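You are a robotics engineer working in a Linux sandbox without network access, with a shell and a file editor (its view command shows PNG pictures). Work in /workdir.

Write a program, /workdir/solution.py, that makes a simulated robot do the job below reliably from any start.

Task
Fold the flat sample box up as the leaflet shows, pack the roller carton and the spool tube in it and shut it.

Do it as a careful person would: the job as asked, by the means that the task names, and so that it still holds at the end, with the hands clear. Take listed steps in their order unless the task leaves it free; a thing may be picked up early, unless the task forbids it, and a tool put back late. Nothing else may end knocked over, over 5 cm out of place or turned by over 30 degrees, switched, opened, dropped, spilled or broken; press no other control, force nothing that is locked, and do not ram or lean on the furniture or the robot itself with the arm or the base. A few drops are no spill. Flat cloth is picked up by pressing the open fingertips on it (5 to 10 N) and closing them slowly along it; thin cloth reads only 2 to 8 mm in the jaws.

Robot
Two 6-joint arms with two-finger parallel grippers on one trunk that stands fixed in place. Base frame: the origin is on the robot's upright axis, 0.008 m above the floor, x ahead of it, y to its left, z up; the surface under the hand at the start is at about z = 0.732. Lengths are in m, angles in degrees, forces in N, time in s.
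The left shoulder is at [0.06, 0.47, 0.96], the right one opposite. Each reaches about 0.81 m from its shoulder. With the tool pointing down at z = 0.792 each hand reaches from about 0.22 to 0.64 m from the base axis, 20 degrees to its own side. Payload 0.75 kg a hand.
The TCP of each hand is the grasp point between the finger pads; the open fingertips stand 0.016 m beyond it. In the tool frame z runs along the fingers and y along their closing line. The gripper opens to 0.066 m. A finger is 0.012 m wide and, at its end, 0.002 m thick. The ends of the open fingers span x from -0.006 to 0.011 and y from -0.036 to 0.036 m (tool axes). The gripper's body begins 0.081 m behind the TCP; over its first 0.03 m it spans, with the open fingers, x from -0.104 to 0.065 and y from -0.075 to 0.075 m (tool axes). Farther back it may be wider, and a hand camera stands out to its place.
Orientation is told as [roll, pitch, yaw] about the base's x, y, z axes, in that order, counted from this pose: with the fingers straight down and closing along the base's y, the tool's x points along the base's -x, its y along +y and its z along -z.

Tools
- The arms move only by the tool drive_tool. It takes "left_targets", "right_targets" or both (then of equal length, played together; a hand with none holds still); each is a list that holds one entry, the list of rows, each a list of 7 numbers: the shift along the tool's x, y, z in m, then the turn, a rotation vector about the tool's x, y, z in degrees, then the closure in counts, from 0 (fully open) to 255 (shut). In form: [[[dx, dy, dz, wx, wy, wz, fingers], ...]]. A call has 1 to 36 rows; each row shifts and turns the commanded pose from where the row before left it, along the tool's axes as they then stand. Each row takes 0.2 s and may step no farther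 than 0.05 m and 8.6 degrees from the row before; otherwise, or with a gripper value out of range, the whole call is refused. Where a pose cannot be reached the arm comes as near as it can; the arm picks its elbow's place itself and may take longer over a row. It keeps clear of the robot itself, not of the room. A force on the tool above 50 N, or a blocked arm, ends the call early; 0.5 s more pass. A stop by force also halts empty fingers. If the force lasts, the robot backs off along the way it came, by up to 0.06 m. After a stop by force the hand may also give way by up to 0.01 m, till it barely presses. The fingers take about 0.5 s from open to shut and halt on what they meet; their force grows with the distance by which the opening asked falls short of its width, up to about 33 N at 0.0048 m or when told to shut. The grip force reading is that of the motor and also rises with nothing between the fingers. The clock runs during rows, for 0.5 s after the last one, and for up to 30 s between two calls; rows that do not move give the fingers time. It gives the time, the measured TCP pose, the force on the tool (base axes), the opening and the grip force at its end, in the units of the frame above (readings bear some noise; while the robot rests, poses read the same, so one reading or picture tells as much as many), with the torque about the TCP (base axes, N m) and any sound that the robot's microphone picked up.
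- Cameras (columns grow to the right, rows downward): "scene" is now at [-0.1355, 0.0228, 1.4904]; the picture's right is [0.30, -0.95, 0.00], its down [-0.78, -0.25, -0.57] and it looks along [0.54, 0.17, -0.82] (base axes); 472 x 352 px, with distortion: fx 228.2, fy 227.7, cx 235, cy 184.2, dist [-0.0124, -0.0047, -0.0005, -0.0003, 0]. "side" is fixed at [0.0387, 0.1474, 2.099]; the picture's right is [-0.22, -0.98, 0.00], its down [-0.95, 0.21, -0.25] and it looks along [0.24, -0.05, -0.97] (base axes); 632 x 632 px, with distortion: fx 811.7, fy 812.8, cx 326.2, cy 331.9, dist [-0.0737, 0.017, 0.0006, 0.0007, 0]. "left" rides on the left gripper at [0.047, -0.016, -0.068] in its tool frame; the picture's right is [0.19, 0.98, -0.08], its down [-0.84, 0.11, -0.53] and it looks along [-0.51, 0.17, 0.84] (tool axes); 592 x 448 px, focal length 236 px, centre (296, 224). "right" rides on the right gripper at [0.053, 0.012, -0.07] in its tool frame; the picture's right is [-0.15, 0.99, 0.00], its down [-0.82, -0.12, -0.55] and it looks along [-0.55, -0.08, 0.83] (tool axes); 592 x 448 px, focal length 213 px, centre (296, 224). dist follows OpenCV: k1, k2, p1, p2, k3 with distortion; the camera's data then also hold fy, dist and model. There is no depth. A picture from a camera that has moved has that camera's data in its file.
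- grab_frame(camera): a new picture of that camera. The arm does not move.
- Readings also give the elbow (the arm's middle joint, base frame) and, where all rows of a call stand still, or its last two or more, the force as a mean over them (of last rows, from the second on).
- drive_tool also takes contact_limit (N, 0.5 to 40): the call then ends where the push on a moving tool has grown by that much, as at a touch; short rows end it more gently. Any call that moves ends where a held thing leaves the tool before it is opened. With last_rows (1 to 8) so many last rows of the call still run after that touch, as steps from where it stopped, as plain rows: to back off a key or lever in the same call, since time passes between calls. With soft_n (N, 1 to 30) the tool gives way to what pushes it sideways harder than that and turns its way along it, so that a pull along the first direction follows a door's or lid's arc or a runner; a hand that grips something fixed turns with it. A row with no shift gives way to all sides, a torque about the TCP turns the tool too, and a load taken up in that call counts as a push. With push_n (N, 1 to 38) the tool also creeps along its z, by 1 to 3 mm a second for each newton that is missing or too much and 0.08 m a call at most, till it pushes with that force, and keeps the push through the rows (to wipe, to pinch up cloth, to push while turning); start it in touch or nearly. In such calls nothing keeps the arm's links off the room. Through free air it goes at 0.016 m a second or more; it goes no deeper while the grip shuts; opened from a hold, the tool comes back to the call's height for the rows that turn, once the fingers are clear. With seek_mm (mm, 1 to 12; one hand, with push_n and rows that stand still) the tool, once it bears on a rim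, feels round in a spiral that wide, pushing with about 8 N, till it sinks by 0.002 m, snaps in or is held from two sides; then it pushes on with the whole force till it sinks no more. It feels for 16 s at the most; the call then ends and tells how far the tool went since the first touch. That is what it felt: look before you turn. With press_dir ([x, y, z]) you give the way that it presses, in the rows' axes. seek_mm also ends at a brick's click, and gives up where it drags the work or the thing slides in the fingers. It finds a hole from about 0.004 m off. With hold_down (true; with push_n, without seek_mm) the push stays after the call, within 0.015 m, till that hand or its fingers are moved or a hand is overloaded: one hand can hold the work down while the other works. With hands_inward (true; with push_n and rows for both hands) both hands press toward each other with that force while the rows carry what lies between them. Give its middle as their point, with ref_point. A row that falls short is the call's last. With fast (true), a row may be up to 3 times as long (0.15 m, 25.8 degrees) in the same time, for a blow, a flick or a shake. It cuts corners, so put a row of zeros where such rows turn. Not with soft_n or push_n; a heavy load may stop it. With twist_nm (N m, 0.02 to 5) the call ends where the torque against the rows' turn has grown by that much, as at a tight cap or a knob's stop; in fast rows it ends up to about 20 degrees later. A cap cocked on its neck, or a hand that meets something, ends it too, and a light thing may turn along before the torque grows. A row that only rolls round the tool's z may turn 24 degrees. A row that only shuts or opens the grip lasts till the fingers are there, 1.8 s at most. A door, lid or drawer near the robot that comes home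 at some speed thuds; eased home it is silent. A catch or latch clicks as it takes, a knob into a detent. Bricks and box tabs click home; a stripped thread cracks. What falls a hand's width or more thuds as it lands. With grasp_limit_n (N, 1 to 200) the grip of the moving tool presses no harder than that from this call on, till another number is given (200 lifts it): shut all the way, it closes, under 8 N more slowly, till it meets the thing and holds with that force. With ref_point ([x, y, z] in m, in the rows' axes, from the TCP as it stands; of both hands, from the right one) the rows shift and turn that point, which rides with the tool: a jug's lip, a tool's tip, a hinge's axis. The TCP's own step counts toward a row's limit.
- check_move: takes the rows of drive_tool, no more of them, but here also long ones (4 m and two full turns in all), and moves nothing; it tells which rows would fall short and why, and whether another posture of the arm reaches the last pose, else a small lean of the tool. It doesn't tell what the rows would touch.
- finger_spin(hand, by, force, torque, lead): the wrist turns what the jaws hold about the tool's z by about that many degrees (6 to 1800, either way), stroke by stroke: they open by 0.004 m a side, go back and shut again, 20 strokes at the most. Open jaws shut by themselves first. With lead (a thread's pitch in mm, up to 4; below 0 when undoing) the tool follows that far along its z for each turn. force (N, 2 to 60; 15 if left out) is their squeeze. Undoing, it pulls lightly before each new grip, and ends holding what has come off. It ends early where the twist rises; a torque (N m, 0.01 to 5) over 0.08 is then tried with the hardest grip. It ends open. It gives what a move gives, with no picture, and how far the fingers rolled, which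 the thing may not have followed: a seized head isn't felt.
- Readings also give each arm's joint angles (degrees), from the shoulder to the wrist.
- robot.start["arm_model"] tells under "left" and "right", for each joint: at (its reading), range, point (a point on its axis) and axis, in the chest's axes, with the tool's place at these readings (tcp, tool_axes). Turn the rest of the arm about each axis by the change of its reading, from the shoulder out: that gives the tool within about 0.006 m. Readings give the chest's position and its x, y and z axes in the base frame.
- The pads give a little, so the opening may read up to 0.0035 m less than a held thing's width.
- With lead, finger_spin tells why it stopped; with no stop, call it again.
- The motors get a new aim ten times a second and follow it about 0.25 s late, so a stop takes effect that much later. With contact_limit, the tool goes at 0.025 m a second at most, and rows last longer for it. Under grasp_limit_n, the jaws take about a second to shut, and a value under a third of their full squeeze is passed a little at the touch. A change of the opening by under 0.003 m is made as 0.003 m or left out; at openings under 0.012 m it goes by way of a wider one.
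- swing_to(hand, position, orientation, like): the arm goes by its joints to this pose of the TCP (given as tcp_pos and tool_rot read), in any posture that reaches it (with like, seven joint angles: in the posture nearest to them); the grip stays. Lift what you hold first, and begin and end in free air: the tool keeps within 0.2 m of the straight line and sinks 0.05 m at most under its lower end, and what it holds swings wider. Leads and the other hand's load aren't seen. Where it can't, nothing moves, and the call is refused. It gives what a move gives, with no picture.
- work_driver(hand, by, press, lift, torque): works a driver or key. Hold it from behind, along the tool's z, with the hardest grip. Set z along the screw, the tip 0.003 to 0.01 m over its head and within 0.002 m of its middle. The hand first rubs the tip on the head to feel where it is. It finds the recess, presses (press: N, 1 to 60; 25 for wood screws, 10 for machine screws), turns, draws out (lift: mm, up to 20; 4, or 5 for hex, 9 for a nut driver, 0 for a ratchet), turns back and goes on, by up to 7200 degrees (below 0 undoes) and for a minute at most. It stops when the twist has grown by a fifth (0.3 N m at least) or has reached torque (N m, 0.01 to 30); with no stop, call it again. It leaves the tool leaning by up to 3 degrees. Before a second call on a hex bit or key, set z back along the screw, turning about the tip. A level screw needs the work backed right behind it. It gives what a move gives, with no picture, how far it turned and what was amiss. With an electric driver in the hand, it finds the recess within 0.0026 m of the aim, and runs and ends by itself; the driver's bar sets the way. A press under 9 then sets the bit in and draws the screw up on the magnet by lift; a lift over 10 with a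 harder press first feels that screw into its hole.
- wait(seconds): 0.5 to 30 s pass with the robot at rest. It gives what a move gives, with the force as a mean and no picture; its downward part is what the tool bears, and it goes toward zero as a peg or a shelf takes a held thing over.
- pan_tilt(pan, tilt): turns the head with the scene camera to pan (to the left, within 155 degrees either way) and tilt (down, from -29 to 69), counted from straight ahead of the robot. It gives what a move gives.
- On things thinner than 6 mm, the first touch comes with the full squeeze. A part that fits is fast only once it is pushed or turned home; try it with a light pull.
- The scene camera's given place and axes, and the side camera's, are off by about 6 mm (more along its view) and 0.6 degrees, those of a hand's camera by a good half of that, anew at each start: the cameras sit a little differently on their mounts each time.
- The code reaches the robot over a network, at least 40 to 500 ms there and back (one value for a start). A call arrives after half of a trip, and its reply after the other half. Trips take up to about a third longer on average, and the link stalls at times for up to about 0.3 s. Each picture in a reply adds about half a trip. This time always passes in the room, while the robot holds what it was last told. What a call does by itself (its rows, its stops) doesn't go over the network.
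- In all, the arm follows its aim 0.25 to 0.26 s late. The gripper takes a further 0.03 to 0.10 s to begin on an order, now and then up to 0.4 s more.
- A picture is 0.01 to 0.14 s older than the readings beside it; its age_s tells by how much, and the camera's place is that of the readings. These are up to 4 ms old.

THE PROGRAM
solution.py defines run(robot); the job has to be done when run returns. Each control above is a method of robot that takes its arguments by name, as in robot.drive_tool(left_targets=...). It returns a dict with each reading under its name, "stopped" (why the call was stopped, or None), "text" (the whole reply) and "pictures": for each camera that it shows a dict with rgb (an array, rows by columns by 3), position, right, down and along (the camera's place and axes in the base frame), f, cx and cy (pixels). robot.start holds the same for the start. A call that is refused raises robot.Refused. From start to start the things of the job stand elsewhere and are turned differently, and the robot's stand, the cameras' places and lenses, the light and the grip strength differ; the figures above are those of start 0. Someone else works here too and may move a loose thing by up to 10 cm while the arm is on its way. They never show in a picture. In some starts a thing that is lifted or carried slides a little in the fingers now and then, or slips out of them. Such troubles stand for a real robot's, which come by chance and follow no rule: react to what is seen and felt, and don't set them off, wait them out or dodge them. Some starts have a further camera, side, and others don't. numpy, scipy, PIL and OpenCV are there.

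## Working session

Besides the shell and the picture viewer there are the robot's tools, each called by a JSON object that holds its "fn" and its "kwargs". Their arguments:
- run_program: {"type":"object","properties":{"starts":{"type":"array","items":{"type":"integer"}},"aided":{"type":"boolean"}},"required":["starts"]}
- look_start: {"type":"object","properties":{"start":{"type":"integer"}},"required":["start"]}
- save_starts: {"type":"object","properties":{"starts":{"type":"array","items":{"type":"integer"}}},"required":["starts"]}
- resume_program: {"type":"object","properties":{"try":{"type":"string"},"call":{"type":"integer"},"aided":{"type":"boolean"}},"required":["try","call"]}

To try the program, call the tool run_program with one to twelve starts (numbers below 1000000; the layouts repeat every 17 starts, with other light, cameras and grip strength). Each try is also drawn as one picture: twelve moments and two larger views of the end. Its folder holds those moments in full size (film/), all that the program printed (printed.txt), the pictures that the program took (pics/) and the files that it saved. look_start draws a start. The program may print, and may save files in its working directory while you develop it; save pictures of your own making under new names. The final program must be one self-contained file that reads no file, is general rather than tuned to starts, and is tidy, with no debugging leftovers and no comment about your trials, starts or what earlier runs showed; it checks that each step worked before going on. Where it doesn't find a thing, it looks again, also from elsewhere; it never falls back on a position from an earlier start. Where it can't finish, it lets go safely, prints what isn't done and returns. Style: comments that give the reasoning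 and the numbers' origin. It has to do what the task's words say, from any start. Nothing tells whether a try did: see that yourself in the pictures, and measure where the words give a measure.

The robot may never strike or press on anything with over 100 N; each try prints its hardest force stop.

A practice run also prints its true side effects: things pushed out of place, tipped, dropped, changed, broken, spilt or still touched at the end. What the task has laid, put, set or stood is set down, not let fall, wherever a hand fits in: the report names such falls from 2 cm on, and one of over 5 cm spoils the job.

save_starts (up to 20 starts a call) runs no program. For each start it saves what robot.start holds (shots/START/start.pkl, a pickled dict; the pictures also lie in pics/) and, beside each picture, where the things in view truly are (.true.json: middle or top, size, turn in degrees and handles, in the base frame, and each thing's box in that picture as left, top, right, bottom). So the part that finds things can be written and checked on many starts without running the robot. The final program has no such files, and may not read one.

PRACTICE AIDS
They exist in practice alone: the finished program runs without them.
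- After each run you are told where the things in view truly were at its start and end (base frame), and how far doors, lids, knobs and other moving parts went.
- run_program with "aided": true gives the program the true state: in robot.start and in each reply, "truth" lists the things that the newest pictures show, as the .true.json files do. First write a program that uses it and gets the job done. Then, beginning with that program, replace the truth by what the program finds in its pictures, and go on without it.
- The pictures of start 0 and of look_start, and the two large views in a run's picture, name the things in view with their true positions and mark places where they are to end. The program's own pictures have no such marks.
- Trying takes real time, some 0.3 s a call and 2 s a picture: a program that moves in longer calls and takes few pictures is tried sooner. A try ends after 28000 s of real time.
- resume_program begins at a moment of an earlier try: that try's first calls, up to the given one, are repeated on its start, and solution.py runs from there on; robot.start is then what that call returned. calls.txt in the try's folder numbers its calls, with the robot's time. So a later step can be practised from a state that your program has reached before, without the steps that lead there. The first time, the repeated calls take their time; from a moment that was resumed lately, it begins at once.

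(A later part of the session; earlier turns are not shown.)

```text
truly, parts that move: flat sample box right side turns from 90 (shut) to 0 (open) degrees: 0 at the start, 0 to 129 on the way, 89.4 at the end; flat sample box back wall turns from 90 (shut) to 0 (open) degrees: -0 at the start, -1.2 to 90.6 on the way, 90.3 at the end; flat sample box right back ear turns from 90 (shut) to 0 (open) degrees: 0 at the start, 0 to 144.7 on the way, 89.8 at the end; flat sample box front wall turns from 90 (shut) to 0 (open) degrees: -0 at the start, -0.4 to 91.4 on the way, 89.4 at the end; flat sample box right front ear turns from 90 (shut) to 0 (open) degrees: -0 at the start, -0 to 144.3 on the way, 89.6 at the end; flat sample box wall top turns from 90 (shut) to 0 (open) degrees: -0 at the start, -0.1 to 97.9 on the way, 90.9 at the end; flat sample box left side turns from 90 (shut) to 0 (open) degrees: 0 at the start, 0 to 130.1 on the way, 89.4 at the end; flat sample box left back ear turns from 90 (shut) to 0 (open) degrees: 0 at the start, 0 to 144.2 on the way, 89.8 at the end
The box is folded, packed and shut.

start 414560: the program ran to its end; ended at 1270 s after 492 calls; force stops 0; side effects: none; picture: runs/084_start414560/film.png
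truly, at the start (base frame, m): flat sample box middle [0.48, 0.018, 0.751], turned -177.0 degrees; roller carton middle [0.578, 0.303, 0.759], turned -54.0 degrees; flat sample box inside top [0.48, 0.016, 0.752], turned -177.0 degrees; spool tube middle [0.332, 0.272, 0.76], turned -32.0 degrees; flat sample box right side middle [0.369, 0.012, 0.751], turned to 0.0 degrees (shut 90.0, open 0.0); flat sample box right back ear middle [0.375, -0.086, 0.751], turned to 0.0 degrees (shut 90.0, open 0.0); flat sample box right front ear middle [0.364, 0.112, 0.751], turned to -0.0 degrees (shut 90.0, open 0.0); flat sample box back wall middle [0.485, -0.081, 0.751], turned to -0.0 degrees (shut 90.0, open 0.0); flat sample box right lid wing middle [0.39, -0.182, 0.751], turned to 0.0 degrees (shut 90.0, open 0.0); flat sample box front wall middle [0.475, 0.116, 0.751], turned to -0.0 degrees (shut 90.0, open 0.0); flat sample box wall top middle [0.473, 0.143, 0.751], turned to -0.0 degrees (shut 90.0, open 0.0); flat sample box lid middle [0.49, -0.173, 0.751], turned to 0.0 degrees (shut 90.0, open 0.0); flat sample box inner wall middle [0.472, 0.17, 0.751], turned to 0.0 degrees (shut 90.0, open 0.0); flat sample box left side middle [0.59, 0.023, 0.751], turned to 0.0 degrees (shut 90.0, open 0.0); flat sample box left back ear middle [0.595, -0.074, 0.751], turned to 0.0 degrees (shut 90.0, open 0.0); flat sample box left front ear middle [0.585, 0.123, 0.751], turned to -0.0 degrees (shut 90.0, open 0.0)
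truly, at the end (base frame, m): flat sample box middle [0.36, 0.011, 0.751], turned 164.0 degrees; roller carton middle [0.347, -0.023, 0.762], turned -16.0 degrees; flat sample box inside top [0.36, 0.009, 0.752], turned 164.0 degrees; spool tube middle [0.363, 0.033, 0.763], turned -16.0 degrees; flat sample box right back ear middle [0.284, -0.041, 0.775], turned to 89.5 degrees (shut 90.0, open 0.0); flat sample box back wall middle [0.34, -0.061, 0.775], turned to 88.3 degrees (shut 90.0, open 0.0); flat sample box left back ear middle [0.398, -0.074, 0.775], turned to 89.5 degrees (shut 90.0, open 0.0); flat sample box lid middle [0.359, 0.005, 0.799], turned to 91.8 degrees (shut 90.0, open 0.0); flat sample box right lid wing middle [0.28, 0.03, 0.78], turned to 87.8 degrees (shut 90.0, open 0.0); flat sample box right side middle [0.277, 0.035, 0.775], turned to 89.7 degrees (shut 90.0, open 0.0); flat sample box right front ear middle [0.325, 0.095, 0.775], turned to 89.6 degrees (shut 90.0, open 0.0); flat sample box left lid wing middle [0.439, -0.015, 0.78], turned to 87.8 degrees (shut 90.0, open 0.0); flat sample box left side middle [0.444, -0.013, 0.775], turned to 89.9 degrees (shut 90.0, open 0.0); flat sample box wall top middle [0.38, 0.079, 0.799], turned to 90.5 degrees (shut 90.0, open 0.0); flat sample box front wall middle [0.381, 0.082, 0.775], turned to 89.4 degrees (shut 90.0, open 0.0)
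truly, parts that move: flat sample box right side turns from 90 (shut) to 0 (open) degrees: 0 at the start, 0 to 129.3 on the way, 89.7 at the end; flat sample box right back ear turns from 90 (shut) to 0 (open) degrees: 0 at the start, 0 to 145 on the way, 89.5 at the end; flat sample box right front ear turns from 90 (shut) to 0 (open) degrees: -0 at the start, -0 to 145 on the way, 89.6 at the end; flat sample box back wall turns from 90 (shut) to 0 (open) degrees: -0 at the start, -1.5 to 90.6 on the way, 88.3 at the end; flat sample box right lid wing turns from 90 (shut) to 0 (open) degrees: 0 at the start, 0 to 124.5 on the way, 87.8 at the end; flat sample box front wall turns from 90 (shut) to 0 (open) degrees: -0 at the start, -1.1 to 91.4 on the way, 89.4 at the end; flat sample box wall top turns from 90 (shut) to 0 (open) degrees: -0 at the start, -0.1 to 98.1 on the way, 90.5 at the end; flat sample box lid turns from 90 (shut) to 0 (open) degrees: 0 at the start, -0.3 to 91.8 on the way, 91.8 at the end
The box is folded, packed and shut.

start 522936: the program ran to its end; ended at 1158 s after 483 calls; force stops 0; side effects: none; picture: runs/084_start522936/film.png
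truly, at the start (base frame, m): flat sample box middle [0.368, -0.004, 0.751], turned -162.0 degrees; roller carton middle [0.425, 0.213, 0.76], turned 137.0 degrees; flat sample box inside top [0.368, -0.005, 0.753], turned -162.0 degrees; spool tube middle [0.297, 0.218, 0.761], turned -178.0 degrees; flat sample box left front ear middle [0.442, 0.125, 0.751], turned to -0.0 degrees (shut 90.0, open 0.0); flat sample box inner wall middle [0.321, 0.142, 0.751], turned to 0.0 degrees (shut 90.0, open 0.0); flat sample box wall top middle [0.329, 0.116, 0.751], turned to -0.0 degrees (shut 90.0, open 0.0); flat sample box front wall middle [0.337, 0.09, 0.751], turned to -0.0 degrees (shut 90.0, open 0.0); flat sample box right side middle [0.262, -0.038, 0.751], turned to 0.0 degrees (shut 90.0, open 0.0); flat sample box right back ear middle [0.292, -0.131, 0.751], turned to 0.0 degrees (shut 90.0, open 0.0); flat sample box right front ear middle [0.232, 0.058, 0.751], turned to -0.0 degrees (shut 90.0, open 0.0); flat sample box back wall middle [0.398, -0.097, 0.751], turned to -0.0 degrees (shut 90.0, open 0.0); flat sample box left side middle [0.473, 0.03, 0.751], turned to 0.0 degrees (shut 90.0, open 0.0); flat sample box right lid wing middle [0.332, -0.219, 0.751], turned to 0.0 degrees (shut 90.0, open 0.0); flat sample box lid middle [0.426, -0.186, 0.751], turned to 0.0 degrees (shut 90.0, open 0.0); flat sample box left back ear middle [0.503, -0.063, 0.751], turned to 0.0 degrees (shut 90.0, open 0.0)
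truly, at the end (base frame, m): flat sample box middle [0.355, 0.005, 0.751], turned 163.0 degrees; roller carton middle [0.345, -0.024, 0.763], turned 163.0 degrees; flat sample box inside top [0.355, 0.003, 0.753], turned 163.0 degrees; spool tube middle [0.362, 0.03, 0.764], turned 163.0 degrees; flat sample box right back ear middle [0.277, -0.045, 0.776], turned to 89.6 degrees (shut 90.0, open 0.0); flat sample box back wall middle [0.333, -0.066, 0.776], turned to 89.6 degrees (shut 90.0, open 0.0); flat sample box left back ear middle [0.391, -0.081, 0.776], turned to 89.6 degrees (shut 90.0, open 0.0); flat sample box lid middle [0.354, 0.0, 0.799], turned to 90.9 degrees (shut 90.0, open 0.0); flat sample box right lid wing middle [0.275, 0.027, 0.781], turned to 87.7 degrees (shut 90.0, open 0.0); flat sample box right side middle [0.272, 0.03, 0.776], turned to 89.3 degrees (shut 90.0, open 0.0); flat sample box left lid wing middle [0.433, -0.022, 0.781], turned to 87.7 degrees (shut 90.0, open 0.0); flat sample box left side middle [0.438, -0.021, 0.776], turned to 89.6 degrees (shut 90.0, open 0.0); flat sample box right front ear middle [0.321, 0.089, 0.776], turned to 89.6 degrees (shut 90.0, open 0.0); flat sample box wall top middle [0.376, 0.073, 0.8], turned to 89.7 degrees (shut 90.0, open 0.0)
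truly, parts that move: flat sample box left front ear turns from 90 (shut) to 0 (open) degrees: -0 at the start, -0.1 to 144.5 on the way, 89.6 at the end; flat sample box inner wall turns from 90 (shut) to 0 (open) degrees: 0 at the start, 0 to 110.3 on the way, 89.7 at the end; flat sample box wall top turns from 90 (shut) to 0 (open) degrees: -0 at the start, -0.1 to 97.5 on the way, 89.7 at the end; flat sample box front wall turns from 90 (shut) to 0 (open) degrees: -0 at the start, -1.1 to 91.3 on the way, 89.4 at the end; flat sample box right side turns from 90 (shut) to 0 (open) degrees: 0 at the start, 0 to 128.1 on the way, 89.3 at the end; flat sample box right back ear turns from 90 (shut) to 0 (open) degrees: 0 at the start, 0 to 144.4 on the way, 89.6 at the end; flat sample box right front ear turns from 90 (shut) to 0 (open) degrees: -0 at the start, -0 to 144.5 on the way, 89.6 at the end; flat sample box back wall turns from 90 (shut) to 0 (open) degrees: -0 at the start, -1.2 to 90.6 on the way, 89.6 at the end
The box is folded, packed and shut.

start 275048: the program ran to its end; ended at 1251 s after 486 calls; force stops 0; side effects: none; picture: runs/084_start275048/film.png
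truly, at the start (base frame, m): flat sample box middle [0.332, -0.153, 0.734], turned 119.0 degrees; roller carton middle [0.582, 0.022, 0.743], turned 58.0 degrees; flat sample box inside top [0.331, -0.154, 0.736], turned 119.0 degrees; spool tube middle [0.365, 0.123, 0.744], turned -128.0 degrees; leaflet middle [0.507, -0.358, 0.866], turned -133.0 degrees; flat sample box left side middle [0.385, -0.25, 0.734], turned to 0.0 degrees (shut 90.0, open 0.0); flat sample box left front ear middle [0.473, -0.202, 0.734], turned to -0.0 degrees (shut 90.0, open 0.0); flat sample box left back ear middle [0.3, -0.297, 0.734], turned to 0.0 degrees (shut 90.0, open 0.0); flat sample box front wall middle [0.418, -0.105, 0.734], turned to -0.0 degrees (shut 90.0, open 0.0); flat sample box wall top middle [0.442, -0.092, 0.734], turned to -0.0 degrees (shut 90.0, open 0.0); flat sample box back wall middle [0.246, -0.2, 0.734], turned to -0.0 degrees (shut 90.0, open 0.0); flat sample box inner wall middle [0.466, -0.079, 0.734], turned to 0.0 degrees (shut 90.0, open 0.0); flat sample box left lid wing middle [0.21, -0.334, 0.734], turned to 0.0 degrees (shut 90.0, open 0.0); flat sample box lid middle [0.164, -0.245, 0.734], turned to 0.0 degrees (shut 90.0, open 0.0); flat sample box right side middle [0.279, -0.056, 0.734], turned to 0.0 degrees (shut 90.0, open 0.0); flat sample box right front ear middle [0.366, -0.008, 0.734], turned to -0.0 degrees (shut 90.0, open 0.0)
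truly, at the end (base frame, m): flat sample box middle [0.362, 0.067, 0.734], turned 164.0 degrees; roller carton middle [0.347, 0.035, 0.746], turned -16.0 degrees; flat sample box inside top [0.361, 0.065, 0.736], turned 164.0 degrees; spool tube middle [0.367, 0.088, 0.747], turned -16.0 degrees; leaflet middle [0.515, -0.369, 0.866], turned -136.0 degrees; flat sample box right front ear middle [0.327, 0.151, 0.759], turned to 89.6 degrees (shut 90.0, open 0.0); flat sample box back wall middle [0.341, -0.005, 0.759], turned to 88.0 degrees (shut 90.0, open 0.0); flat sample box right back ear middle [0.285, 0.016, 0.759], turned to 89.4 degrees (shut 90.0, open 0.0); flat sample box wall top middle [0.382, 0.135, 0.782], turned to 90.6 degrees (shut 90.0, open 0.0); flat sample box front wall middle [0.383, 0.138, 0.759], turned to 89.4 degrees (shut 90.0, open 0.0); flat sample box left back ear middle [0.399, -0.018, 0.758], turned to 89.5 degrees (shut 90.0, open 0.0); flat sample box inner wall middle [0.381, 0.131, 0.759], turned to 88.6 degrees (shut 90.0, open 0.0); flat sample box lid flap middle [0.38, 0.127, 0.757], turned to 85.4 degrees (shut 90.0, open 0.0); flat sample box right side middle [0.279, 0.091, 0.759], turned to 89.6 degrees (shut 90.0, open 0.0); flat sample box left front ear middle [0.437, 0.119, 0.758], turned to 89.6 degrees (shut 90.0, open 0.0); flat sample box lid middle [0.36, 0.06, 0.78], turned to 94.4 degrees (shut 90.0, open 0.0)
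truly, parts that move: flat sample box left side turns from 90 (shut) to 0 (open) degrees: 0 at the start, 0 to 130.5 on the way, 89.9 at the end; flat sample box left front ear turns from 90 (shut) to 0 (open) degrees: -0 at the start, -0.2 to 143.8 on the way, 89.6 at the end; flat sample box left back ear turns from 90 (shut) to 0 (open) degrees: 0 at the start, 0 to 144.7 on the way, 89.5 at the end; flat sample box front wall turns from 90 (shut) to 0 (open) degrees: -0 at the start, -0.2 to 91 on the way, 89.4 at the end; flat sample box wall top turns from 90 (shut) to 0 (open) degrees: -0 at the start, -0.1 to 97.5 on the way, 90.6 at the end; flat sample box back wall turns from 90 (shut) to 0 (open) degrees: -0 at the start, -2.2 to 90.5 on the way, 88 at the end; flat sample box inner wall turns from 90 (shut) to 0 (open) degrees: 0 at the start, 0 to 113.8 on the way, 88.6 at the end; flat sample box left lid wing turns from 90 (shut) to 0 (open) degrees: 0 at the start, -0.8 to 124.2 on the way, 87.8 at the end
The box is folded, packed and shut.

start 424550: the program ran to its end; ended at 1194 s after 464 calls; force stops 0; side effects: none; picture: runs/084_start424550/film.png
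truly, at the start (base frame, m): flat sample box middle [0.461, -0.133, 0.743], turned 167.0 degrees; roller carton middle [0.554, 0.09, 0.752], turned -32.0 degrees; flat sample box inside top [0.46, -0.134, 0.745], turned 167.0 degrees; spool tube middle [0.265, -0.004, 0.753], turned 107.0 degrees; flat sample box right front ear middle [0.375, -0.011, 0.743], turned to -0.0 degrees (shut 90.0, open 0.0); flat sample box right back ear middle [0.332, -0.204, 0.743], turned to 0.0 degrees (shut 90.0, open 0.0); flat sample box back wall middle [0.439, -0.229, 0.743], turned to -0.0 degrees (shut 90.0, open 0.0); flat sample box inner wall middle [0.494, 0.016, 0.743], turned to 0.0 degrees (shut 90.0, open 0.0); flat sample box right side middle [0.353, -0.108, 0.743], turned to 0.0 degrees (shut 90.0, open 0.0); flat sample box wall top middle [0.488, -0.01, 0.743], turned to -0.0 degrees (shut 90.0, open 0.0); flat sample box right lid wing middle [0.32, -0.3, 0.743], turned to 0.0 degrees (shut 90.0, open 0.0); flat sample box front wall middle [0.482, -0.037, 0.743], turned to -0.0 degrees (shut 90.0, open 0.0); flat sample box lid middle [0.419, -0.319, 0.743], turned to 0.0 degrees (shut 90.0, open 0.0); flat sample box left back ear middle [0.547, -0.252, 0.743], turned to 0.0 degrees (shut 90.0, open 0.0); flat sample box left lid wing middle [0.516, -0.344, 0.743], turned to 0.0 degrees (shut 90.0, open 0.0); flat sample box lid flap middle [0.399, -0.406, 0.743], turned to 0.0 degrees (shut 90.0, open 0.0)
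truly, at the end (base frame, m): flat sample box middle [0.361, 0.008, 0.743], turned 165.0 degrees; roller carton middle [0.354, -0.023, 0.755], turned -15.0 degrees; flat sample box inside top [0.361, 0.007, 0.745], turned 165.0 degrees; spool tube middle [0.371, 0.033, 0.756], turned 166.0 degrees; flat sample box right back ear middle [0.285, -0.045, 0.768], turned to 89.7 degrees (shut 90.0, open 0.0); flat sample box back wall middle [0.342, -0.063, 0.767], turned to 90.2 degrees (shut 90.0, open 0.0); flat sample box left back ear middle [0.401, -0.075, 0.768], turned to 89.7 degrees (shut 90.0, open 0.0); flat sample box lid middle [0.36, 0.004, 0.791], turned to 89.9 degrees (shut 90.0, open 0.0); flat sample box right lid wing middle [0.281, 0.028, 0.773], turned to 87.7 degrees (shut 90.0, open 0.0); flat sample box right side middle [0.277, 0.031, 0.767], turned to 89.2 degrees (shut 90.0, open 0.0); flat sample box right front ear middle [0.324, 0.092, 0.768], turned to 89.6 degrees (shut 90.0, open 0.0); flat sample box left lid wing middle [0.441, -0.015, 0.773], turned to 87.7 degrees (shut 90.0, open 0.0); flat sample box left side middle [0.445, -0.014, 0.767], turned to 89.3 degrees (shut 90.0, open 0.0); flat sample box wall top middle [0.379, 0.077, 0.791], turned to 89.9 degrees (shut 90.0, open 0.0)
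truly, parts that move: flat sample box right front ear turns from 90 (shut) to 0 (open) degrees: -0 at the start, -0 to 144.3 on the way, 89.6 at the end; flat sample box right back ear turns from 90 (shut) to 0 (open) degrees: 0 at the start, -0.1 to 144.3 on the way, 89.7 at the end; flat sample box back wall turns from 90 (shut) to 0 (open) degrees: -0 at the start, -1.9 to 90.5 on the way, 90.2 at the end; flat sample box inner wall turns from 90 (shut) to 0 (open) degrees: 0 at the start, 0 to 112.4 on the way, 89.3 at the end; flat sample box right side turns from 90 (shut) to 0 (open) degrees: 0 at the start, 0 to 129 on the way, 89.2 at the end; flat sample box wall top turns from 90 (shut) to 0 (open) degrees: -0 at the start, -0.1 to 97.8 on the way, 89.9 at the end; flat sample box right lid wing turns from 90 (shut) to 0 (open) degrees: 0 at the start, 0 to 123.7 on the way, 87.7 at the end; flat sample box front wall turns from 90 (shut) to 0 (open) degrees: -0 at the start, -0.4 to 91.2 on the way, 89.4 at the end
The box is folded, packed and shut.

start 606137: the program ran to its end; ended at 295 s after 157 calls; force stops 0; side effects: none; picture: runs/084_start606137/film.png
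truly, at the start (base frame, m): flat sample box middle [0.258, -0.182, 0.736], turned 142.0 degrees; roller carton middle [0.405, 0.094, 0.744], turned -62.0 degrees; flat sample box inside top [0.257, -0.184, 0.737], turned 142.0 degrees; spool tube middle [0.468, -0.046, 0.745], turned -165.0 degrees; leaflet middle [0.506, -0.477, 0.867], turned -134.0 degrees; flat sample box inner wall middle [0.352, -0.062, 0.736], turned to 0.0 degrees (shut 90.0, open 0.0); flat sample box wall top middle [0.336, -0.084, 0.736], turned to -0.0 degrees (shut 90.0, open 0.0); flat sample box left back ear middle [0.284, -0.327, 0.736], turned to 0.0 degrees (shut 90.0, open 0.0); flat sample box front wall middle [0.319, -0.105, 0.736], turned to -0.0 degrees (shut 90.0, open 0.0); flat sample box right front ear middle [0.233, -0.035, 0.736], turned to -0.0 degrees (shut 90.0, open 0.0); flat sample box left side middle [0.345, -0.251, 0.736], turned to 0.0 degrees (shut 90.0, open 0.0); flat sample box left lid wing middle [0.217, -0.397, 0.736], turned to 0.0 degrees (shut 90.0, open 0.0); flat sample box left front ear middle [0.407, -0.172, 0.736], turned to -0.0 degrees (shut 90.0, open 0.0); flat sample box back wall middle [0.197, -0.26, 0.736], turned to -0.0 degrees (shut 90.0, open 0.0); flat sample box right side middle [0.171, -0.114, 0.736], turned to 0.0 degrees (shut 90.0, open 0.0); flat sample box lid middle [0.14, -0.333, 0.736], turned to 0.0 degrees (shut 90.0, open 0.0)
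truly, at the end (base frame, m): flat sample box middle [0.257, -0.184, 0.736], turned 140.0 degrees; roller carton middle [0.521, 0.241, 0.744], turned -60.0 degrees; flat sample box inside top [0.256, -0.185, 0.737], turned 140.0 degrees; spool tube middle [0.58, 0.14, 0.745], turned 120.0 degrees; flat sample box back wall middle [0.194, -0.26, 0.736], turned to -0.0 degrees (shut 90.0, open 0.0); flat sample box lid middle [0.135, -0.331, 0.736], turned to 0.0 degrees (shut 90.0, open 0.0); flat sample box left back ear middle [0.28, -0.33, 0.736], turned to 0.1 degrees (shut 90.0, open 0.0); flat sample box left lid wing middle [0.21, -0.397, 0.736], turned to 0.0 degrees (shut 90.0, open 0.0); flat sample box left side middle [0.342, -0.255, 0.736], turned to 0.1 degrees (shut 90.0, open 0.0); flat sample box right side middle [0.172, -0.113, 0.736], turned to 0.0 degrees (shut 90.0, open 0.0); flat sample box front wall middle [0.32, -0.108, 0.736], turned to 0.0 degrees (shut 90.0, open 0.0); flat sample box left front ear middle [0.406, -0.178, 0.736], turned to 0.0 degrees (shut 90.0, open 0.0); flat sample box wall top middle [0.337, -0.087, 0.736], turned to -0.0 degrees (shut 90.0, open 0.0); flat sample box right front ear middle [0.236, -0.036, 0.736], turned to 0.0 degrees (shut 90.0, open 0.0); leaflet middle [0.506, -0.477, 0.867], turned -134.0 degrees; flat sample box inner wall middle [0.355, -0.067, 0.736], turned to -0.0 degrees (shut 90.0, open 0.0)
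truly, parts that move: flat sample box inner wall turns from 90 (shut) to 0 (open) degrees: 0 at the start, 0 to 0 on the way, -0 at the end; flat sample box wall top turns from 90 (shut) to 0 (open) degrees: -0 at the start, -0 to -0 on the way, -0 at the end; flat sample box left back ear turns from 90 (shut) to 0 (open) degrees: 0 at the start, 0 to 0.1 on the way, 0.1 at the end; flat sample box front wall turns from 90 (shut) to 0 (open) degrees: -0 at the start, -0 to -0 on the way, 0 at the end; flat sample box right front ear turns from 90 (shut) to 0 (open) degrees: -0 at the start, -0 to -0 on the way, 0 at the end; flat sample box left side turns from 90 (shut) to 0 (open) degrees: 0 at the start, 0 to 0.1 on the way, 0.1 at the end; flat sample box left lid wing turns from 90 (shut) to 0 (open) degrees: 0 at the start, 0 to 0 on the way, 0 at the end; flat sample box left front ear turns from 90 (shut) to 0 (open) degrees: -0 at the start, -0 to -0 on the way, 0 at the end
Stopped: the box cannot be made out. Not done: fold up the first side; fold up the second side; fold in the back ears; fold in the front ears; fold up the front wall; roll the front wall over into its slots; fold up the back wall; fold in the wings and the flap; pack the roller carton; pack the spool tube; shut the lid.

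start 113945: the program ran to its end; ended at 1284 s after 479 calls; force stops 0; side effects: none; picture: runs/084_start113945/film.png
truly, at the start (base frame, m): flat sample box middle [0.424, -0.187, 0.741], turned 178.0 degrees; roller carton middle [0.559, 0.043, 0.75], turned -113.0 degrees; flat sample box inside top [0.424, -0.188, 0.743], turned 178.0 degrees; spool tube middle [0.341, 0.074, 0.751], turned -58.0 degrees; flat sample box right side middle [0.314, -0.182, 0.741], turned to 0.0 degrees (shut 90.0, open 0.0); flat sample box right back ear middle [0.31, -0.28, 0.741], turned to 0.0 degrees (shut 90.0, open 0.0); flat sample box back wall middle [0.42, -0.285, 0.741], turned to -0.0 degrees (shut 90.0, open 0.0); flat sample box right front ear middle [0.318, -0.082, 0.741], turned to -0.0 degrees (shut 90.0, open 0.0); flat sample box front wall middle [0.428, -0.088, 0.741], turned to -0.0 degrees (shut 90.0, open 0.0); flat sample box right lid wing middle [0.317, -0.377, 0.741], turned to 0.0 degrees (shut 90.0, open 0.0); flat sample box lid middle [0.417, -0.378, 0.741], turned to 0.0 degrees (shut 90.0, open 0.0); flat sample box wall top middle [0.429, -0.061, 0.741], turned to -0.0 degrees (shut 90.0, open 0.0); flat sample box left side middle [0.535, -0.191, 0.741], turned to 0.0 degrees (shut 90.0, open 0.0); flat sample box left back ear middle [0.531, -0.288, 0.741], turned to 0.0 degrees (shut 90.0, open 0.0); flat sample box inner wall middle [0.43, -0.034, 0.741], turned to 0.0 degrees (shut 90.0, open 0.0); flat sample box left front ear middle [0.539, -0.091, 0.741], turned to -0.0 degrees (shut 90.0, open 0.0)
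truly, at the end (base frame, m): flat sample box middle [0.362, 0.005, 0.741], turned 164.0 degrees; roller carton middle [0.353, -0.024, 0.753], turned -15.0 degrees; flat sample box inside top [0.361, 0.003, 0.743], turned 164.0 degrees; spool tube middle [0.365, 0.029, 0.754], turned -16.0 degrees; flat sample box right back ear middle [0.285, -0.047, 0.766], turned to 89.6 degrees (shut 90.0, open 0.0); flat sample box back wall middle [0.342, -0.066, 0.766], turned to 89.9 degrees (shut 90.0, open 0.0); flat sample box left back ear middle [0.4, -0.08, 0.766], turned to 89.6 degrees (shut 90.0, open 0.0); flat sample box lid middle [0.361, 0.0, 0.789], turned to 90.3 degrees (shut 90.0, open 0.0); flat sample box right lid wing middle [0.282, 0.025, 0.771], turned to 87.7 degrees (shut 90.0, open 0.0); flat sample box right side middle [0.278, 0.028, 0.766], turned to 89.3 degrees (shut 90.0, open 0.0); flat sample box left lid wing middle [0.441, -0.019, 0.771], turned to 87.7 degrees (shut 90.0, open 0.0); flat sample box right front ear middle [0.326, 0.089, 0.766], turned to 89.6 degrees (shut 90.0, open 0.0); flat sample box left side middle [0.445, -0.019, 0.766], turned to 89.3 degrees (shut 90.0, open 0.0); flat sample box wall top middle [0.381, 0.073, 0.789], turned to 90.8 degrees (shut 90.0, open 0.0)
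truly, parts that move: flat sample box right side turns from 90 (shut) to 0 (open) degrees: 0 at the start, 0 to 122.1 on the way, 89.3 at the end; flat sample box right back ear turns from 90 (shut) to 0 (open) degrees: 0 at the start, 0 to 143.9 on the way, 89.6 at the end; flat sample box back wall turns from 90 (shut) to 0 (open) degrees: -0 at the start, -1.3 to 90.5 on the way, 89.9 at the end; flat sample box right front ear turns from 90 (shut) to 0 (open) degrees: -0 at the start, -0 to 144.8 on the way, 89.6 at the end; flat sample box front wall turns from 90 (shut) to 0 (open) degrees: -0 at the start, -1.3 to 91.5 on the way, 89.4 at the end; flat sample box right lid wing turns from 90 (shut) to 0 (open) degrees: 0 at the start, -0.3 to 122.2 on the way, 87.7 at the end; flat sample box lid turns from 90 (shut) to 0 (open) degrees: 0 at the start, -0.3 to 90.3 on the way, 90.3 at the end; flat sample box wall top turns from 90 (shut) to 0 (open) degrees: -0 at the start, -0.1 to 97.7 on the way, 90.8 at the end
The box is folded, packed and shut.

start 639768: the program ran to its end; ended at 1203 s after 456 calls; force stops 0; side effects: none; picture: runs/084_start639768/film.png
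truly, at the start (base frame, m): flat sample box middle [0.478, -0.097, 0.737], turned 176.0 degrees; roller carton middle [0.63, 0.241, 0.746], turned -93.0 degrees; flat sample box inside top [0.478, -0.099, 0.739], turned 176.0 degrees; spool tube middle [0.461, 0.215, 0.747], turned -34.0 degrees; flat sample box right front ear middle [0.375, 0.01, 0.737], turned to -0.0 degrees (shut 90.0, open 0.0); flat sample box inner wall middle [0.489, 0.055, 0.737], turned to 0.0 degrees (shut 90.0, open 0.0); flat sample box right side middle [0.368, -0.09, 0.737], turned to 0.0 degrees (shut 90.0, open 0.0); flat sample box wall top middle [0.487, 0.028, 0.737], turned to -0.0 degrees (shut 90.0, open 0.0); flat sample box right back ear middle [0.362, -0.187, 0.737], turned to 0.0 degrees (shut 90.0, open 0.0); flat sample box front wall middle [0.485, 0.001, 0.737], turned to -0.0 degrees (shut 90.0, open 0.0); flat sample box back wall middle [0.472, -0.195, 0.737], turned to -0.0 degrees (shut 90.0, open 0.0); flat sample box right lid wing middle [0.365, -0.284, 0.737], turned to 0.0 degrees (shut 90.0, open 0.0); flat sample box left front ear middle [0.596, -0.005, 0.737], turned to -0.0 degrees (shut 90.0, open 0.0); flat sample box lid middle [0.465, -0.288, 0.737], turned to 0.0 degrees (shut 90.0, open 0.0); flat sample box left side middle [0.589, -0.105, 0.737], turned to 0.0 degrees (shut 90.0, open 0.0); flat sample box left back ear middle [0.582, -0.202, 0.737], turned to 0.0 degrees (shut 90.0, open 0.0)
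truly, at the end (base frame, m): flat sample box middle [0.365, 0.012, 0.737], turned 163.0 degrees; roller carton middle [0.359, -0.019, 0.749], turned 163.0 degrees; flat sample box inside top [0.365, 0.01, 0.739], turned 163.0 degrees; spool tube middle [0.37, 0.036, 0.75], turned -16.0 degrees; flat sample box right back ear middle [0.287, -0.038, 0.761], turned to 89.5 degrees (shut 90.0, open 0.0); flat sample box back wall middle [0.343, -0.06, 0.761], turned to 88.2 degrees (shut 90.0, open 0.0); flat sample box left back ear middle [0.401, -0.074, 0.761], turned to 89.5 degrees (shut 90.0, open 0.0); flat sample box lid middle [0.364, 0.005, 0.785], turned to 92.2 degrees (shut 90.0, open 0.0); flat sample box right lid wing middle [0.285, 0.033, 0.766], turned to 87.7 degrees (shut 90.0, open 0.0); flat sample box right side middle [0.283, 0.037, 0.761], turned to 89.5 degrees (shut 90.0, open 0.0); flat sample box right front ear middle [0.332, 0.096, 0.761], turned to 89.6 degrees (shut 90.0, open 0.0); flat sample box left lid wing middle [0.443, -0.016, 0.766], turned to 87.8 degrees (shut 90.0, open 0.0); flat sample box left side middle [0.448, -0.014, 0.761], turned to 89.8 degrees (shut 90.0, open 0.0); flat sample box wall top middle [0.387, 0.079, 0.785], turned to 89.7 degrees (shut 90.0, open 0.0)
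truly, parts that move: flat sample box right front ear turns from 90 (shut) to 0 (open) degrees: -0 at the start, -0 to 145.3 on the way, 89.6 at the end; flat sample box inner wall turns from 90 (shut) to 0 (open) degrees: 0 at the start, 0 to 111.4 on the way, 89.6 at the end; flat sample box right side turns from 90 (shut) to 0 (open) degrees: 0 at the start, 0 to 122.6 on the way, 89.5 at the end; flat sample box wall top turns from 90 (shut) to 0 (open) degrees: -0 at the start, -0.1 to 98.1 on the way, 89.7 at the end; flat sample box right back ear turns from 90 (shut) to 0 (open) degrees: 0 at the start, 0 to 145.2 on the way, 89.5 at the end; flat sample box front wall turns from 90 (shut) to 0 (open) degrees: -0 at the start, -1 to 91.5 on the way, 89.4 at the end; flat sample box back wall turns from 90 (shut) to 0 (open) degrees: -0 at the start, -1.3 to 90.5 on the way, 88.2 at the end; flat sample box right lid wing turns from 90 (shut) to 0 (open) degrees: 0 at the start, -0.5 to 123.1 on the way, 87.7 at the end
The box is folded, packed and shut.

start 278120: the program ran to its end; ended at 1239 s after 472 calls; force stops 0; side effects: none; picture: runs/084_start278120/film.png
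truly, at the start (base frame, m): flat sample box middle [0.333, 0.059, 0.734], turned 159.0 degrees; roller carton middle [0.438, 0.299, 0.742], turned -99.0 degrees; flat sample box inside top [0.332, 0.057, 0.735], turned 159.0 degrees; spool tube middle [0.359, 0.321, 0.743], turned -82.0 degrees; flat sample box back wall middle [0.298, -0.033, 0.734], turned to -0.0 degrees (shut 90.0, open 0.0); flat sample box right back ear middle [0.195, 0.006, 0.734], turned to 0.0 degrees (shut 90.0, open 0.0); flat sample box right side middle [0.229, 0.098, 0.734], turned to 0.0 degrees (shut 90.0, open 0.0); flat sample box lid middle [0.265, -0.12, 0.734], turned to 0.0 degrees (shut 90.0, open 0.0); flat sample box left back ear middle [0.402, -0.072, 0.734], turned to 0.0 degrees (shut 90.0, open 0.0); flat sample box right lid wing middle [0.17, -0.088, 0.734], turned to 0.0 degrees (shut 90.0, open 0.0); flat sample box left side middle [0.436, 0.02, 0.734], turned to 0.0 degrees (shut 90.0, open 0.0); flat sample box inner wall middle [0.387, 0.201, 0.734], turned to 0.0 degrees (shut 90.0, open 0.0); flat sample box left lid wing middle [0.358, -0.159, 0.734], turned to 0.0 degrees (shut 90.0, open 0.0); flat sample box front wall middle [0.367, 0.151, 0.734], turned to -0.0 degrees (shut 90.0, open 0.0); flat sample box right front ear middle [0.265, 0.191, 0.734], turned to -0.0 degrees (shut 90.0, open 0.0); flat sample box wall top middle [0.377, 0.176, 0.734], turned to -0.0 degrees (shut 90.0, open 0.0)
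truly, at the end (base frame, m): flat sample box middle [0.364, 0.028, 0.734], turned 165.0 degrees; roller carton middle [0.358, -0.007, 0.745], turned 165.0 degrees; flat sample box inside top [0.364, 0.027, 0.735], turned 165.0 degrees; spool tube middle [0.371, 0.049, 0.746], turned 166.0 degrees; flat sample box right back ear middle [0.289, -0.025, 0.758], turned to 89.4 degrees (shut 90.0, open 0.0); flat sample box back wall middle [0.345, -0.044, 0.758], turned to 87.5 degrees (shut 90.0, open 0.0); flat sample box left back ear middle [0.404, -0.055, 0.757], turned to 89.5 degrees (shut 90.0, open 0.0); flat sample box lid middle [0.363, 0.022, 0.779], turned to 94.9 degrees (shut 90.0, open 0.0); flat sample box right front ear middle [0.327, 0.112, 0.758], turned to 89.6 degrees (shut 90.0, open 0.0); flat sample box right lid wing middle [0.283, 0.045, 0.76], turned to 87.8 degrees (shut 90.0, open 0.0); flat sample box right side middle [0.281, 0.05, 0.758], turned to 89.7 degrees (shut 90.0, open 0.0); flat sample box wall top middle [0.382, 0.097, 0.782], turned to 89.6 degrees (shut 90.0, open 0.0); flat sample box front wall middle [0.383, 0.1, 0.758], turned to 89.4 degrees (shut 90.0, open 0.0); flat sample box inner wall middle [0.381, 0.093, 0.758], turned to 89.6 degrees (shut 90.0, open 0.0)
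truly, parts that move: flat sample box back wall turns from 90 (shut) to 0 (open) degrees: -0 at the start, -1.5 to 90.6 on the way, 87.5 at the end; flat sample box right back ear turns from 90 (shut) to 0 (open) degrees: 0 at the start, 0 to 144.9 on the way, 89.4 at the end; flat sample box right side turns from 90 (shut) to 0 (open) degrees: 0 at the start, 0 to 127.2 on the way, 89.7 at the end; flat sample box lid turns from 90 (shut) to 0 (open) degrees: 0 at the start, -0.8 to 94.9 on the way, 94.9 at the end; flat sample box left back ear turns from 90 (shut) to 0 (open) degrees: 0 at the start, -0.3 to 144.8 on the way, 89.5 at the end; flat sample box right lid wing turns from 90 (shut) to 0 (open) degrees: 0 at the start, 0 to 124.1 on the way, 87.8 at the end; flat sample box left side turns from 90 (shut) to 0 (open) degrees: 0 at the start, 0 to 129.5 on the way, 90.5 at the end; flat sample box inner wall turns from 90 (shut) to 0 (open) degrees: 0 at the start, 0 to 117 on the way, 89.6 at the end
The box is folded, packed and shut.

start 14958: the program ran to its end; ended at 1164 s after 478 calls; force stops 0; side effects: none; picture: runs/084_start14958/film.png
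truly, at the start (base frame, m): flat sample box middle [0.48, 0.018, 0.751], turned -177.0 degrees; roller carton middle [0.578, 0.303, 0.759], turned -54.0 degrees; flat sample box inside top [0.48, 0.016, 0.752], turned -177.0 degrees; spool tube middle [0.332, 0.272, 0.76], turned -32.0 degrees; flat sample box inner wall middle [0.472, 0.17, 0.751], turned to 0.0 degrees (shut 90.0, open 0.0); flat sample box right front ear middle [0.364, 0.112, 0.751], turned to -0.0 degrees (shut 90.0, open 0.0); flat sample box wall top middle [0.473, 0.143, 0.751], turned to -0.0 degrees (shut 90.0, open 0.0); flat sample box front wall middle [0.475, 0.116, 0.751], turned to -0.0 degrees (shut 90.0, open 0.0); flat sample box left front ear middle [0.585, 0.123, 0.751], turned to -0.0 degrees (shut 90.0, open 0.0); flat sample box lid flap middle [0.494, -0.262, 0.751], turned to 0.0 degrees (shut 90.0, open 0.0); flat sample box right side middle [0.369, 0.012, 0.751], turned to 0.0 degrees (shut 90.0, open 0.0)
truly, at the end (base frame, m): flat sample box middle [0.362, 0.011, 0.751], turned 164.0 degrees; roller carton middle [0.352, -0.022, 0.762], turned -16.0 degrees; flat sample box inside top [0.362, 0.009, 0.752], turned 164.0 degrees; spool tube middle [0.368, 0.033, 0.763], turned -16.0 degrees; flat sample box right back ear middle [0.285, -0.041, 0.775], turned to 89.5 degrees (shut 90.0, open 0.0); flat sample box back wall middle [0.341, -0.061, 0.775], turned to 87.9 degrees (shut 90.0, open 0.0); flat sample box left back ear middle [0.4, -0.074, 0.775], turned to 89.4 degrees (shut 90.0, open 0.0); flat sample box lid middle [0.36, 0.004, 0.799], turned to 92.3 degrees (shut 90.0, open 0.0); flat sample box right lid wing middle [0.282, 0.03, 0.78],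 turned to 87.8 degrees (shut 90.0, open 0.0); flat sample box right side middle [0.279, 0.035, 0.775], turned to 89.9 degrees (shut 90.0, open 0.0); flat sample box left lid wing middle [0.44, -0.016, 0.78], turned to 87.8 degrees (shut 90.0, open 0.0); flat sample box right front ear middle [0.327, 0.095, 0.775], turned to 89.6 degrees (shut 90.0, open 0.0); flat sample box left side middle [0.445, -0.013, 0.775], turned to 89.7 degrees (shut 90.0, open 0.0); flat sample box wall top middle [0.382, 0.079, 0.799], turned to 89.7 degrees (shut 90.0, open 0.0)
truly, parts that move: flat sample box inner wall turns from 90 (shut) to 0 (open) degrees: 0 at the start, 0 to 111.5 on the way, 89.4 at the end; flat sample box right front ear turns from 90 (shut) to 0 (open) degrees: -0 at the start, -0 to 144.9 on the way, 89.6 at the end; flat sample box wall top turns from 90 (shut) to 0 (open) degrees: -0 at the start, -0.1 to 97.8 on the way, 89.7 at the end; flat sample box front wall turns from 90 (shut) to 0 (open) degrees: -0 at the start, -1.5 to 91.4 on the way, 89.4 at the end; flat sample box left front ear turns from 90 (shut) to 0 (open) degrees: -0 at the start, -0 to 144.8 on the way, 89.6 at the end; flat sample box lid flap turns from 90 (shut) to 0 (open) degrees: 0 at the start, -11 to 108.4 on the way, 87.4 at the end; flat sample box right side turns from 90 (shut) to 0 (open) degrees: 0 at the start, 0 to 125.1 on the way, 89.9 at the end; flat sample box right lid wing turns from 90 (shut) to 0 (open) degrees: 0 at the start, 0 to 124.3 on the way, 87.8 at the end
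The box is folded, packed and shut.
```

View /workdir/runs/084_start606137/film.png

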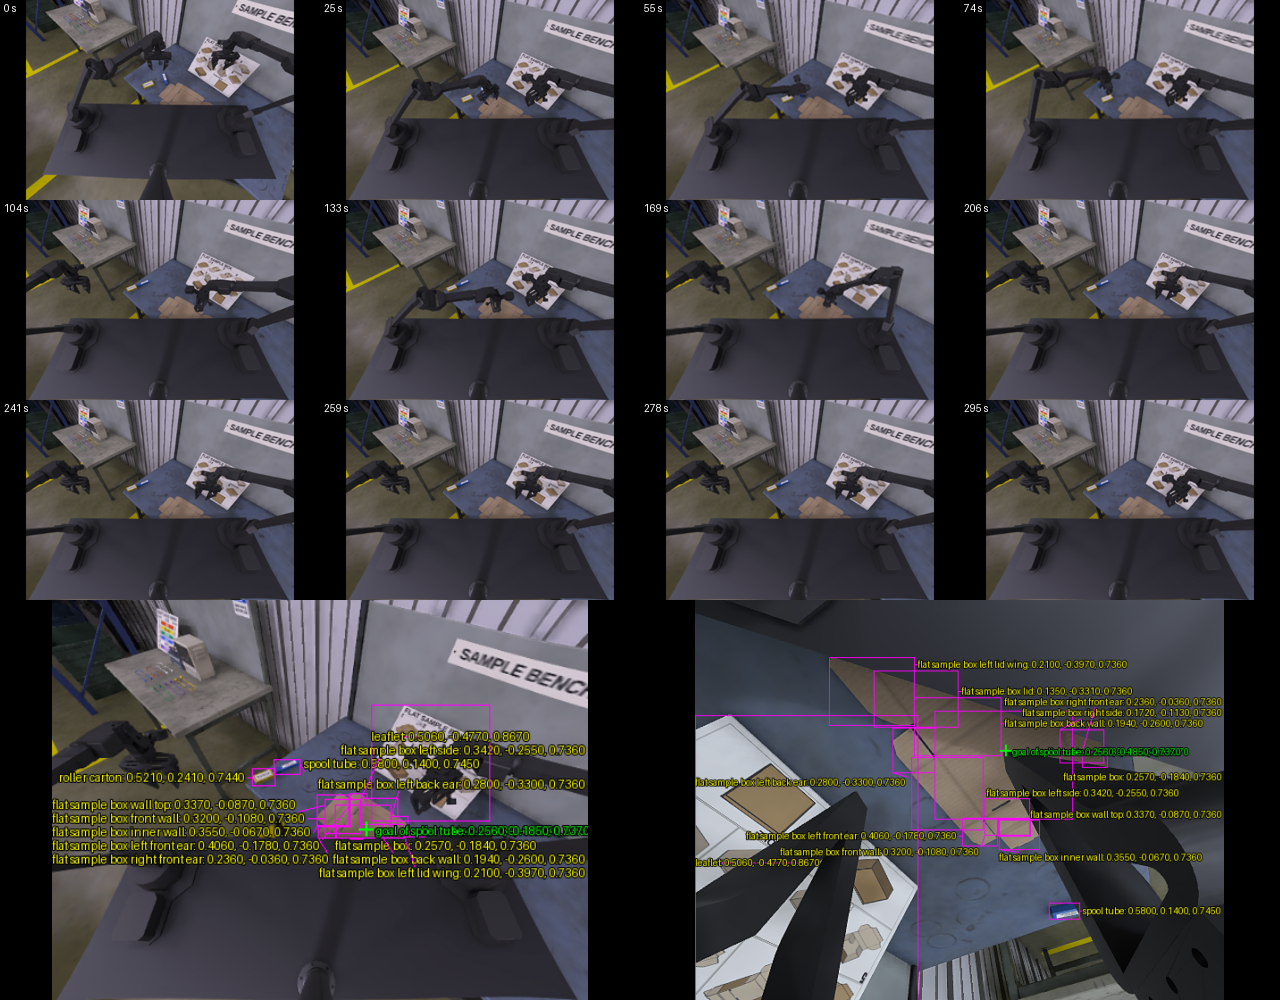

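```bash
cd /workdir && ls && wc -l src/* && cat mk.sh && tail -70 runs/084_start606137/calls.txt | tr '\n' ';' && ls runs/084_start606137/pics | grep png | tail -30
```

```text
__pycache__
cal2.pkl
ck
ck_old
dev
dry.py
dryall.sh
e1.py
ed.py
final_083.py
fing.pkl
fit0.py
fit1.py
fit2.py
insp_db.py
insp_show.py
insp_test.py
it.py
item_db.py
item_lib.py
item_test.py
items_db.py
items_test.py
l.sh
lib.py
look_db.py
look_test.py
look_test2.py
m.sh
mk.sh
o.sh
pics
plan.py
q.py
runs
s1.sh
shots
show.py
show2.py
solution.py
src
src_032
src_042
src_045
src_046
src_050
src_057
src_058
src_059
src_060
src_061
src_066
src_068
src_074
src_076
src_081
src_083
src_old
start0
sum.py
t1.py
t10.py
t11.py
t12.py
t13.py
t14.py
t15.py
t16.py
t17.py
t18.py
t19.py
t2.py
t20.py
t21.py
t22.py
t23.py
t24.py
t25.py
t26.py
t27.py
t28.py
t29.py
t3.py
t30.py
t31.py
t32.py
t33.py
t34.py
t35.py
t36.py
t37.py
t38.py
t39.py
t4.py
t40.py
t41.py
t42.py
t43.py
t44.py
t45.py
t46.py
t47.py
t48.py
t5.py
t6.py
t7.py
t8.py
t9.py
tools_show.py
util.py
v
w.sh
   260 src/a_geom.py
   364 src/b_vision.py
   172 src/c_motion.py
   184 src/d_plan.py
   403 src/e_look.py
   595 src/f_fold.py
   435 src/g_pack.py
  2413 total
#!/bin/bash
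cd /workdir; cat src/*.py dev/dbg.py dev/$1.py | sed 's/^        free = agree & ~on_card$/&; self.agreed = (which, agree, on_card)/' > solution.py; python3 -m py_compile solution.py
88 187.0 s grab_frame;89 191.9 s drive_tool;90 192.0 s grab_frame;91 192.2 s grab_frame;92 195.8 s drive_tool;93 195.8 s grab_frame;94 196.0 s grab_frame;95 201.6 s drive_tool;96 202.5 s swing_to;97 203.8 s swing_to;98 206.0 s drive_tool;99 206.1 s grab_frame;100 206.2 s grab_frame;101 211.2 s drive_tool;102 211.2 s grab_frame;103 211.4 s grab_frame;104 215.2 s drive_tool;105 215.2 s grab_frame;106 215.4 s grab_frame;107 220.8 s drive_tool;108 221.8 s swing_to;109 223.1 s swing_to;110 225.3 s drive_tool;111 225.6 s grab_frame;112 225.7 s grab_frame;113 228.7 s drive_tool;114 228.8 s grab_frame;115 228.9 s grab_frame;116 232.6 s drive_tool;117 232.7 s grab_frame;118 232.8 s grab_frame;119 236.7 s drive_tool;120 237.6 s swing_to;121 238.9 s swing_to;122 241.1 s drive_tool;123 241.2 s grab_frame;124 241.3 s grab_frame;125 246.3 s drive_tool;126 246.4 s grab_frame;127 246.5 s grab_frame;128 250.2 s drive_tool;129 250.3 s grab_frame;130 250.4 s grab_frame;131 254.4 s drive_tool;132 255.2 s swing_to;133 256.6 s swing_to;134 258.8 s drive_tool;135 258.9 s grab_frame;136 259.0 s grab_frame;137 263.7 s drive_tool;138 263.7 s grab_frame;139 263.9 s grab_frame;140 267.6 s drive_tool;141 267.6 s grab_frame;142 267.8 s grab_frame;143 273.5 s drive_tool;144 274.4 s swing_to;145 275.7 s swing_to;146 277.9 s drive_tool;147 278.0 s grab_frame;148 278.2 s grab_frame;149 283.1 s drive_tool;150 283.1 s grab_frame;151 283.3 s grab_frame;152 287.1 s drive_tool;153 287.2 s grab_frame;154 287.3 s grab_frame;155 292.8 s drive_tool;156 293.6 s swing_to;157 295.0 s swing_to;117_right.png
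118_scene.png
120_right.png
121_scene.png
123_right.png
124_scene.png
129_right.png
130_scene.png
132_right.png
133_scene.png
135_right.png
136_scene.png
141_right.png
142_scene.png
144_right.png
145_scene.png
147_right.png
148_scene.png
153_right.png
154_scene.png
156_right.png
157_scene.png
159_right.png
160_scene.png
165_right.png
166_scene.png
168_right.png
169_scene.png
171_right.png
172_scene.png
```

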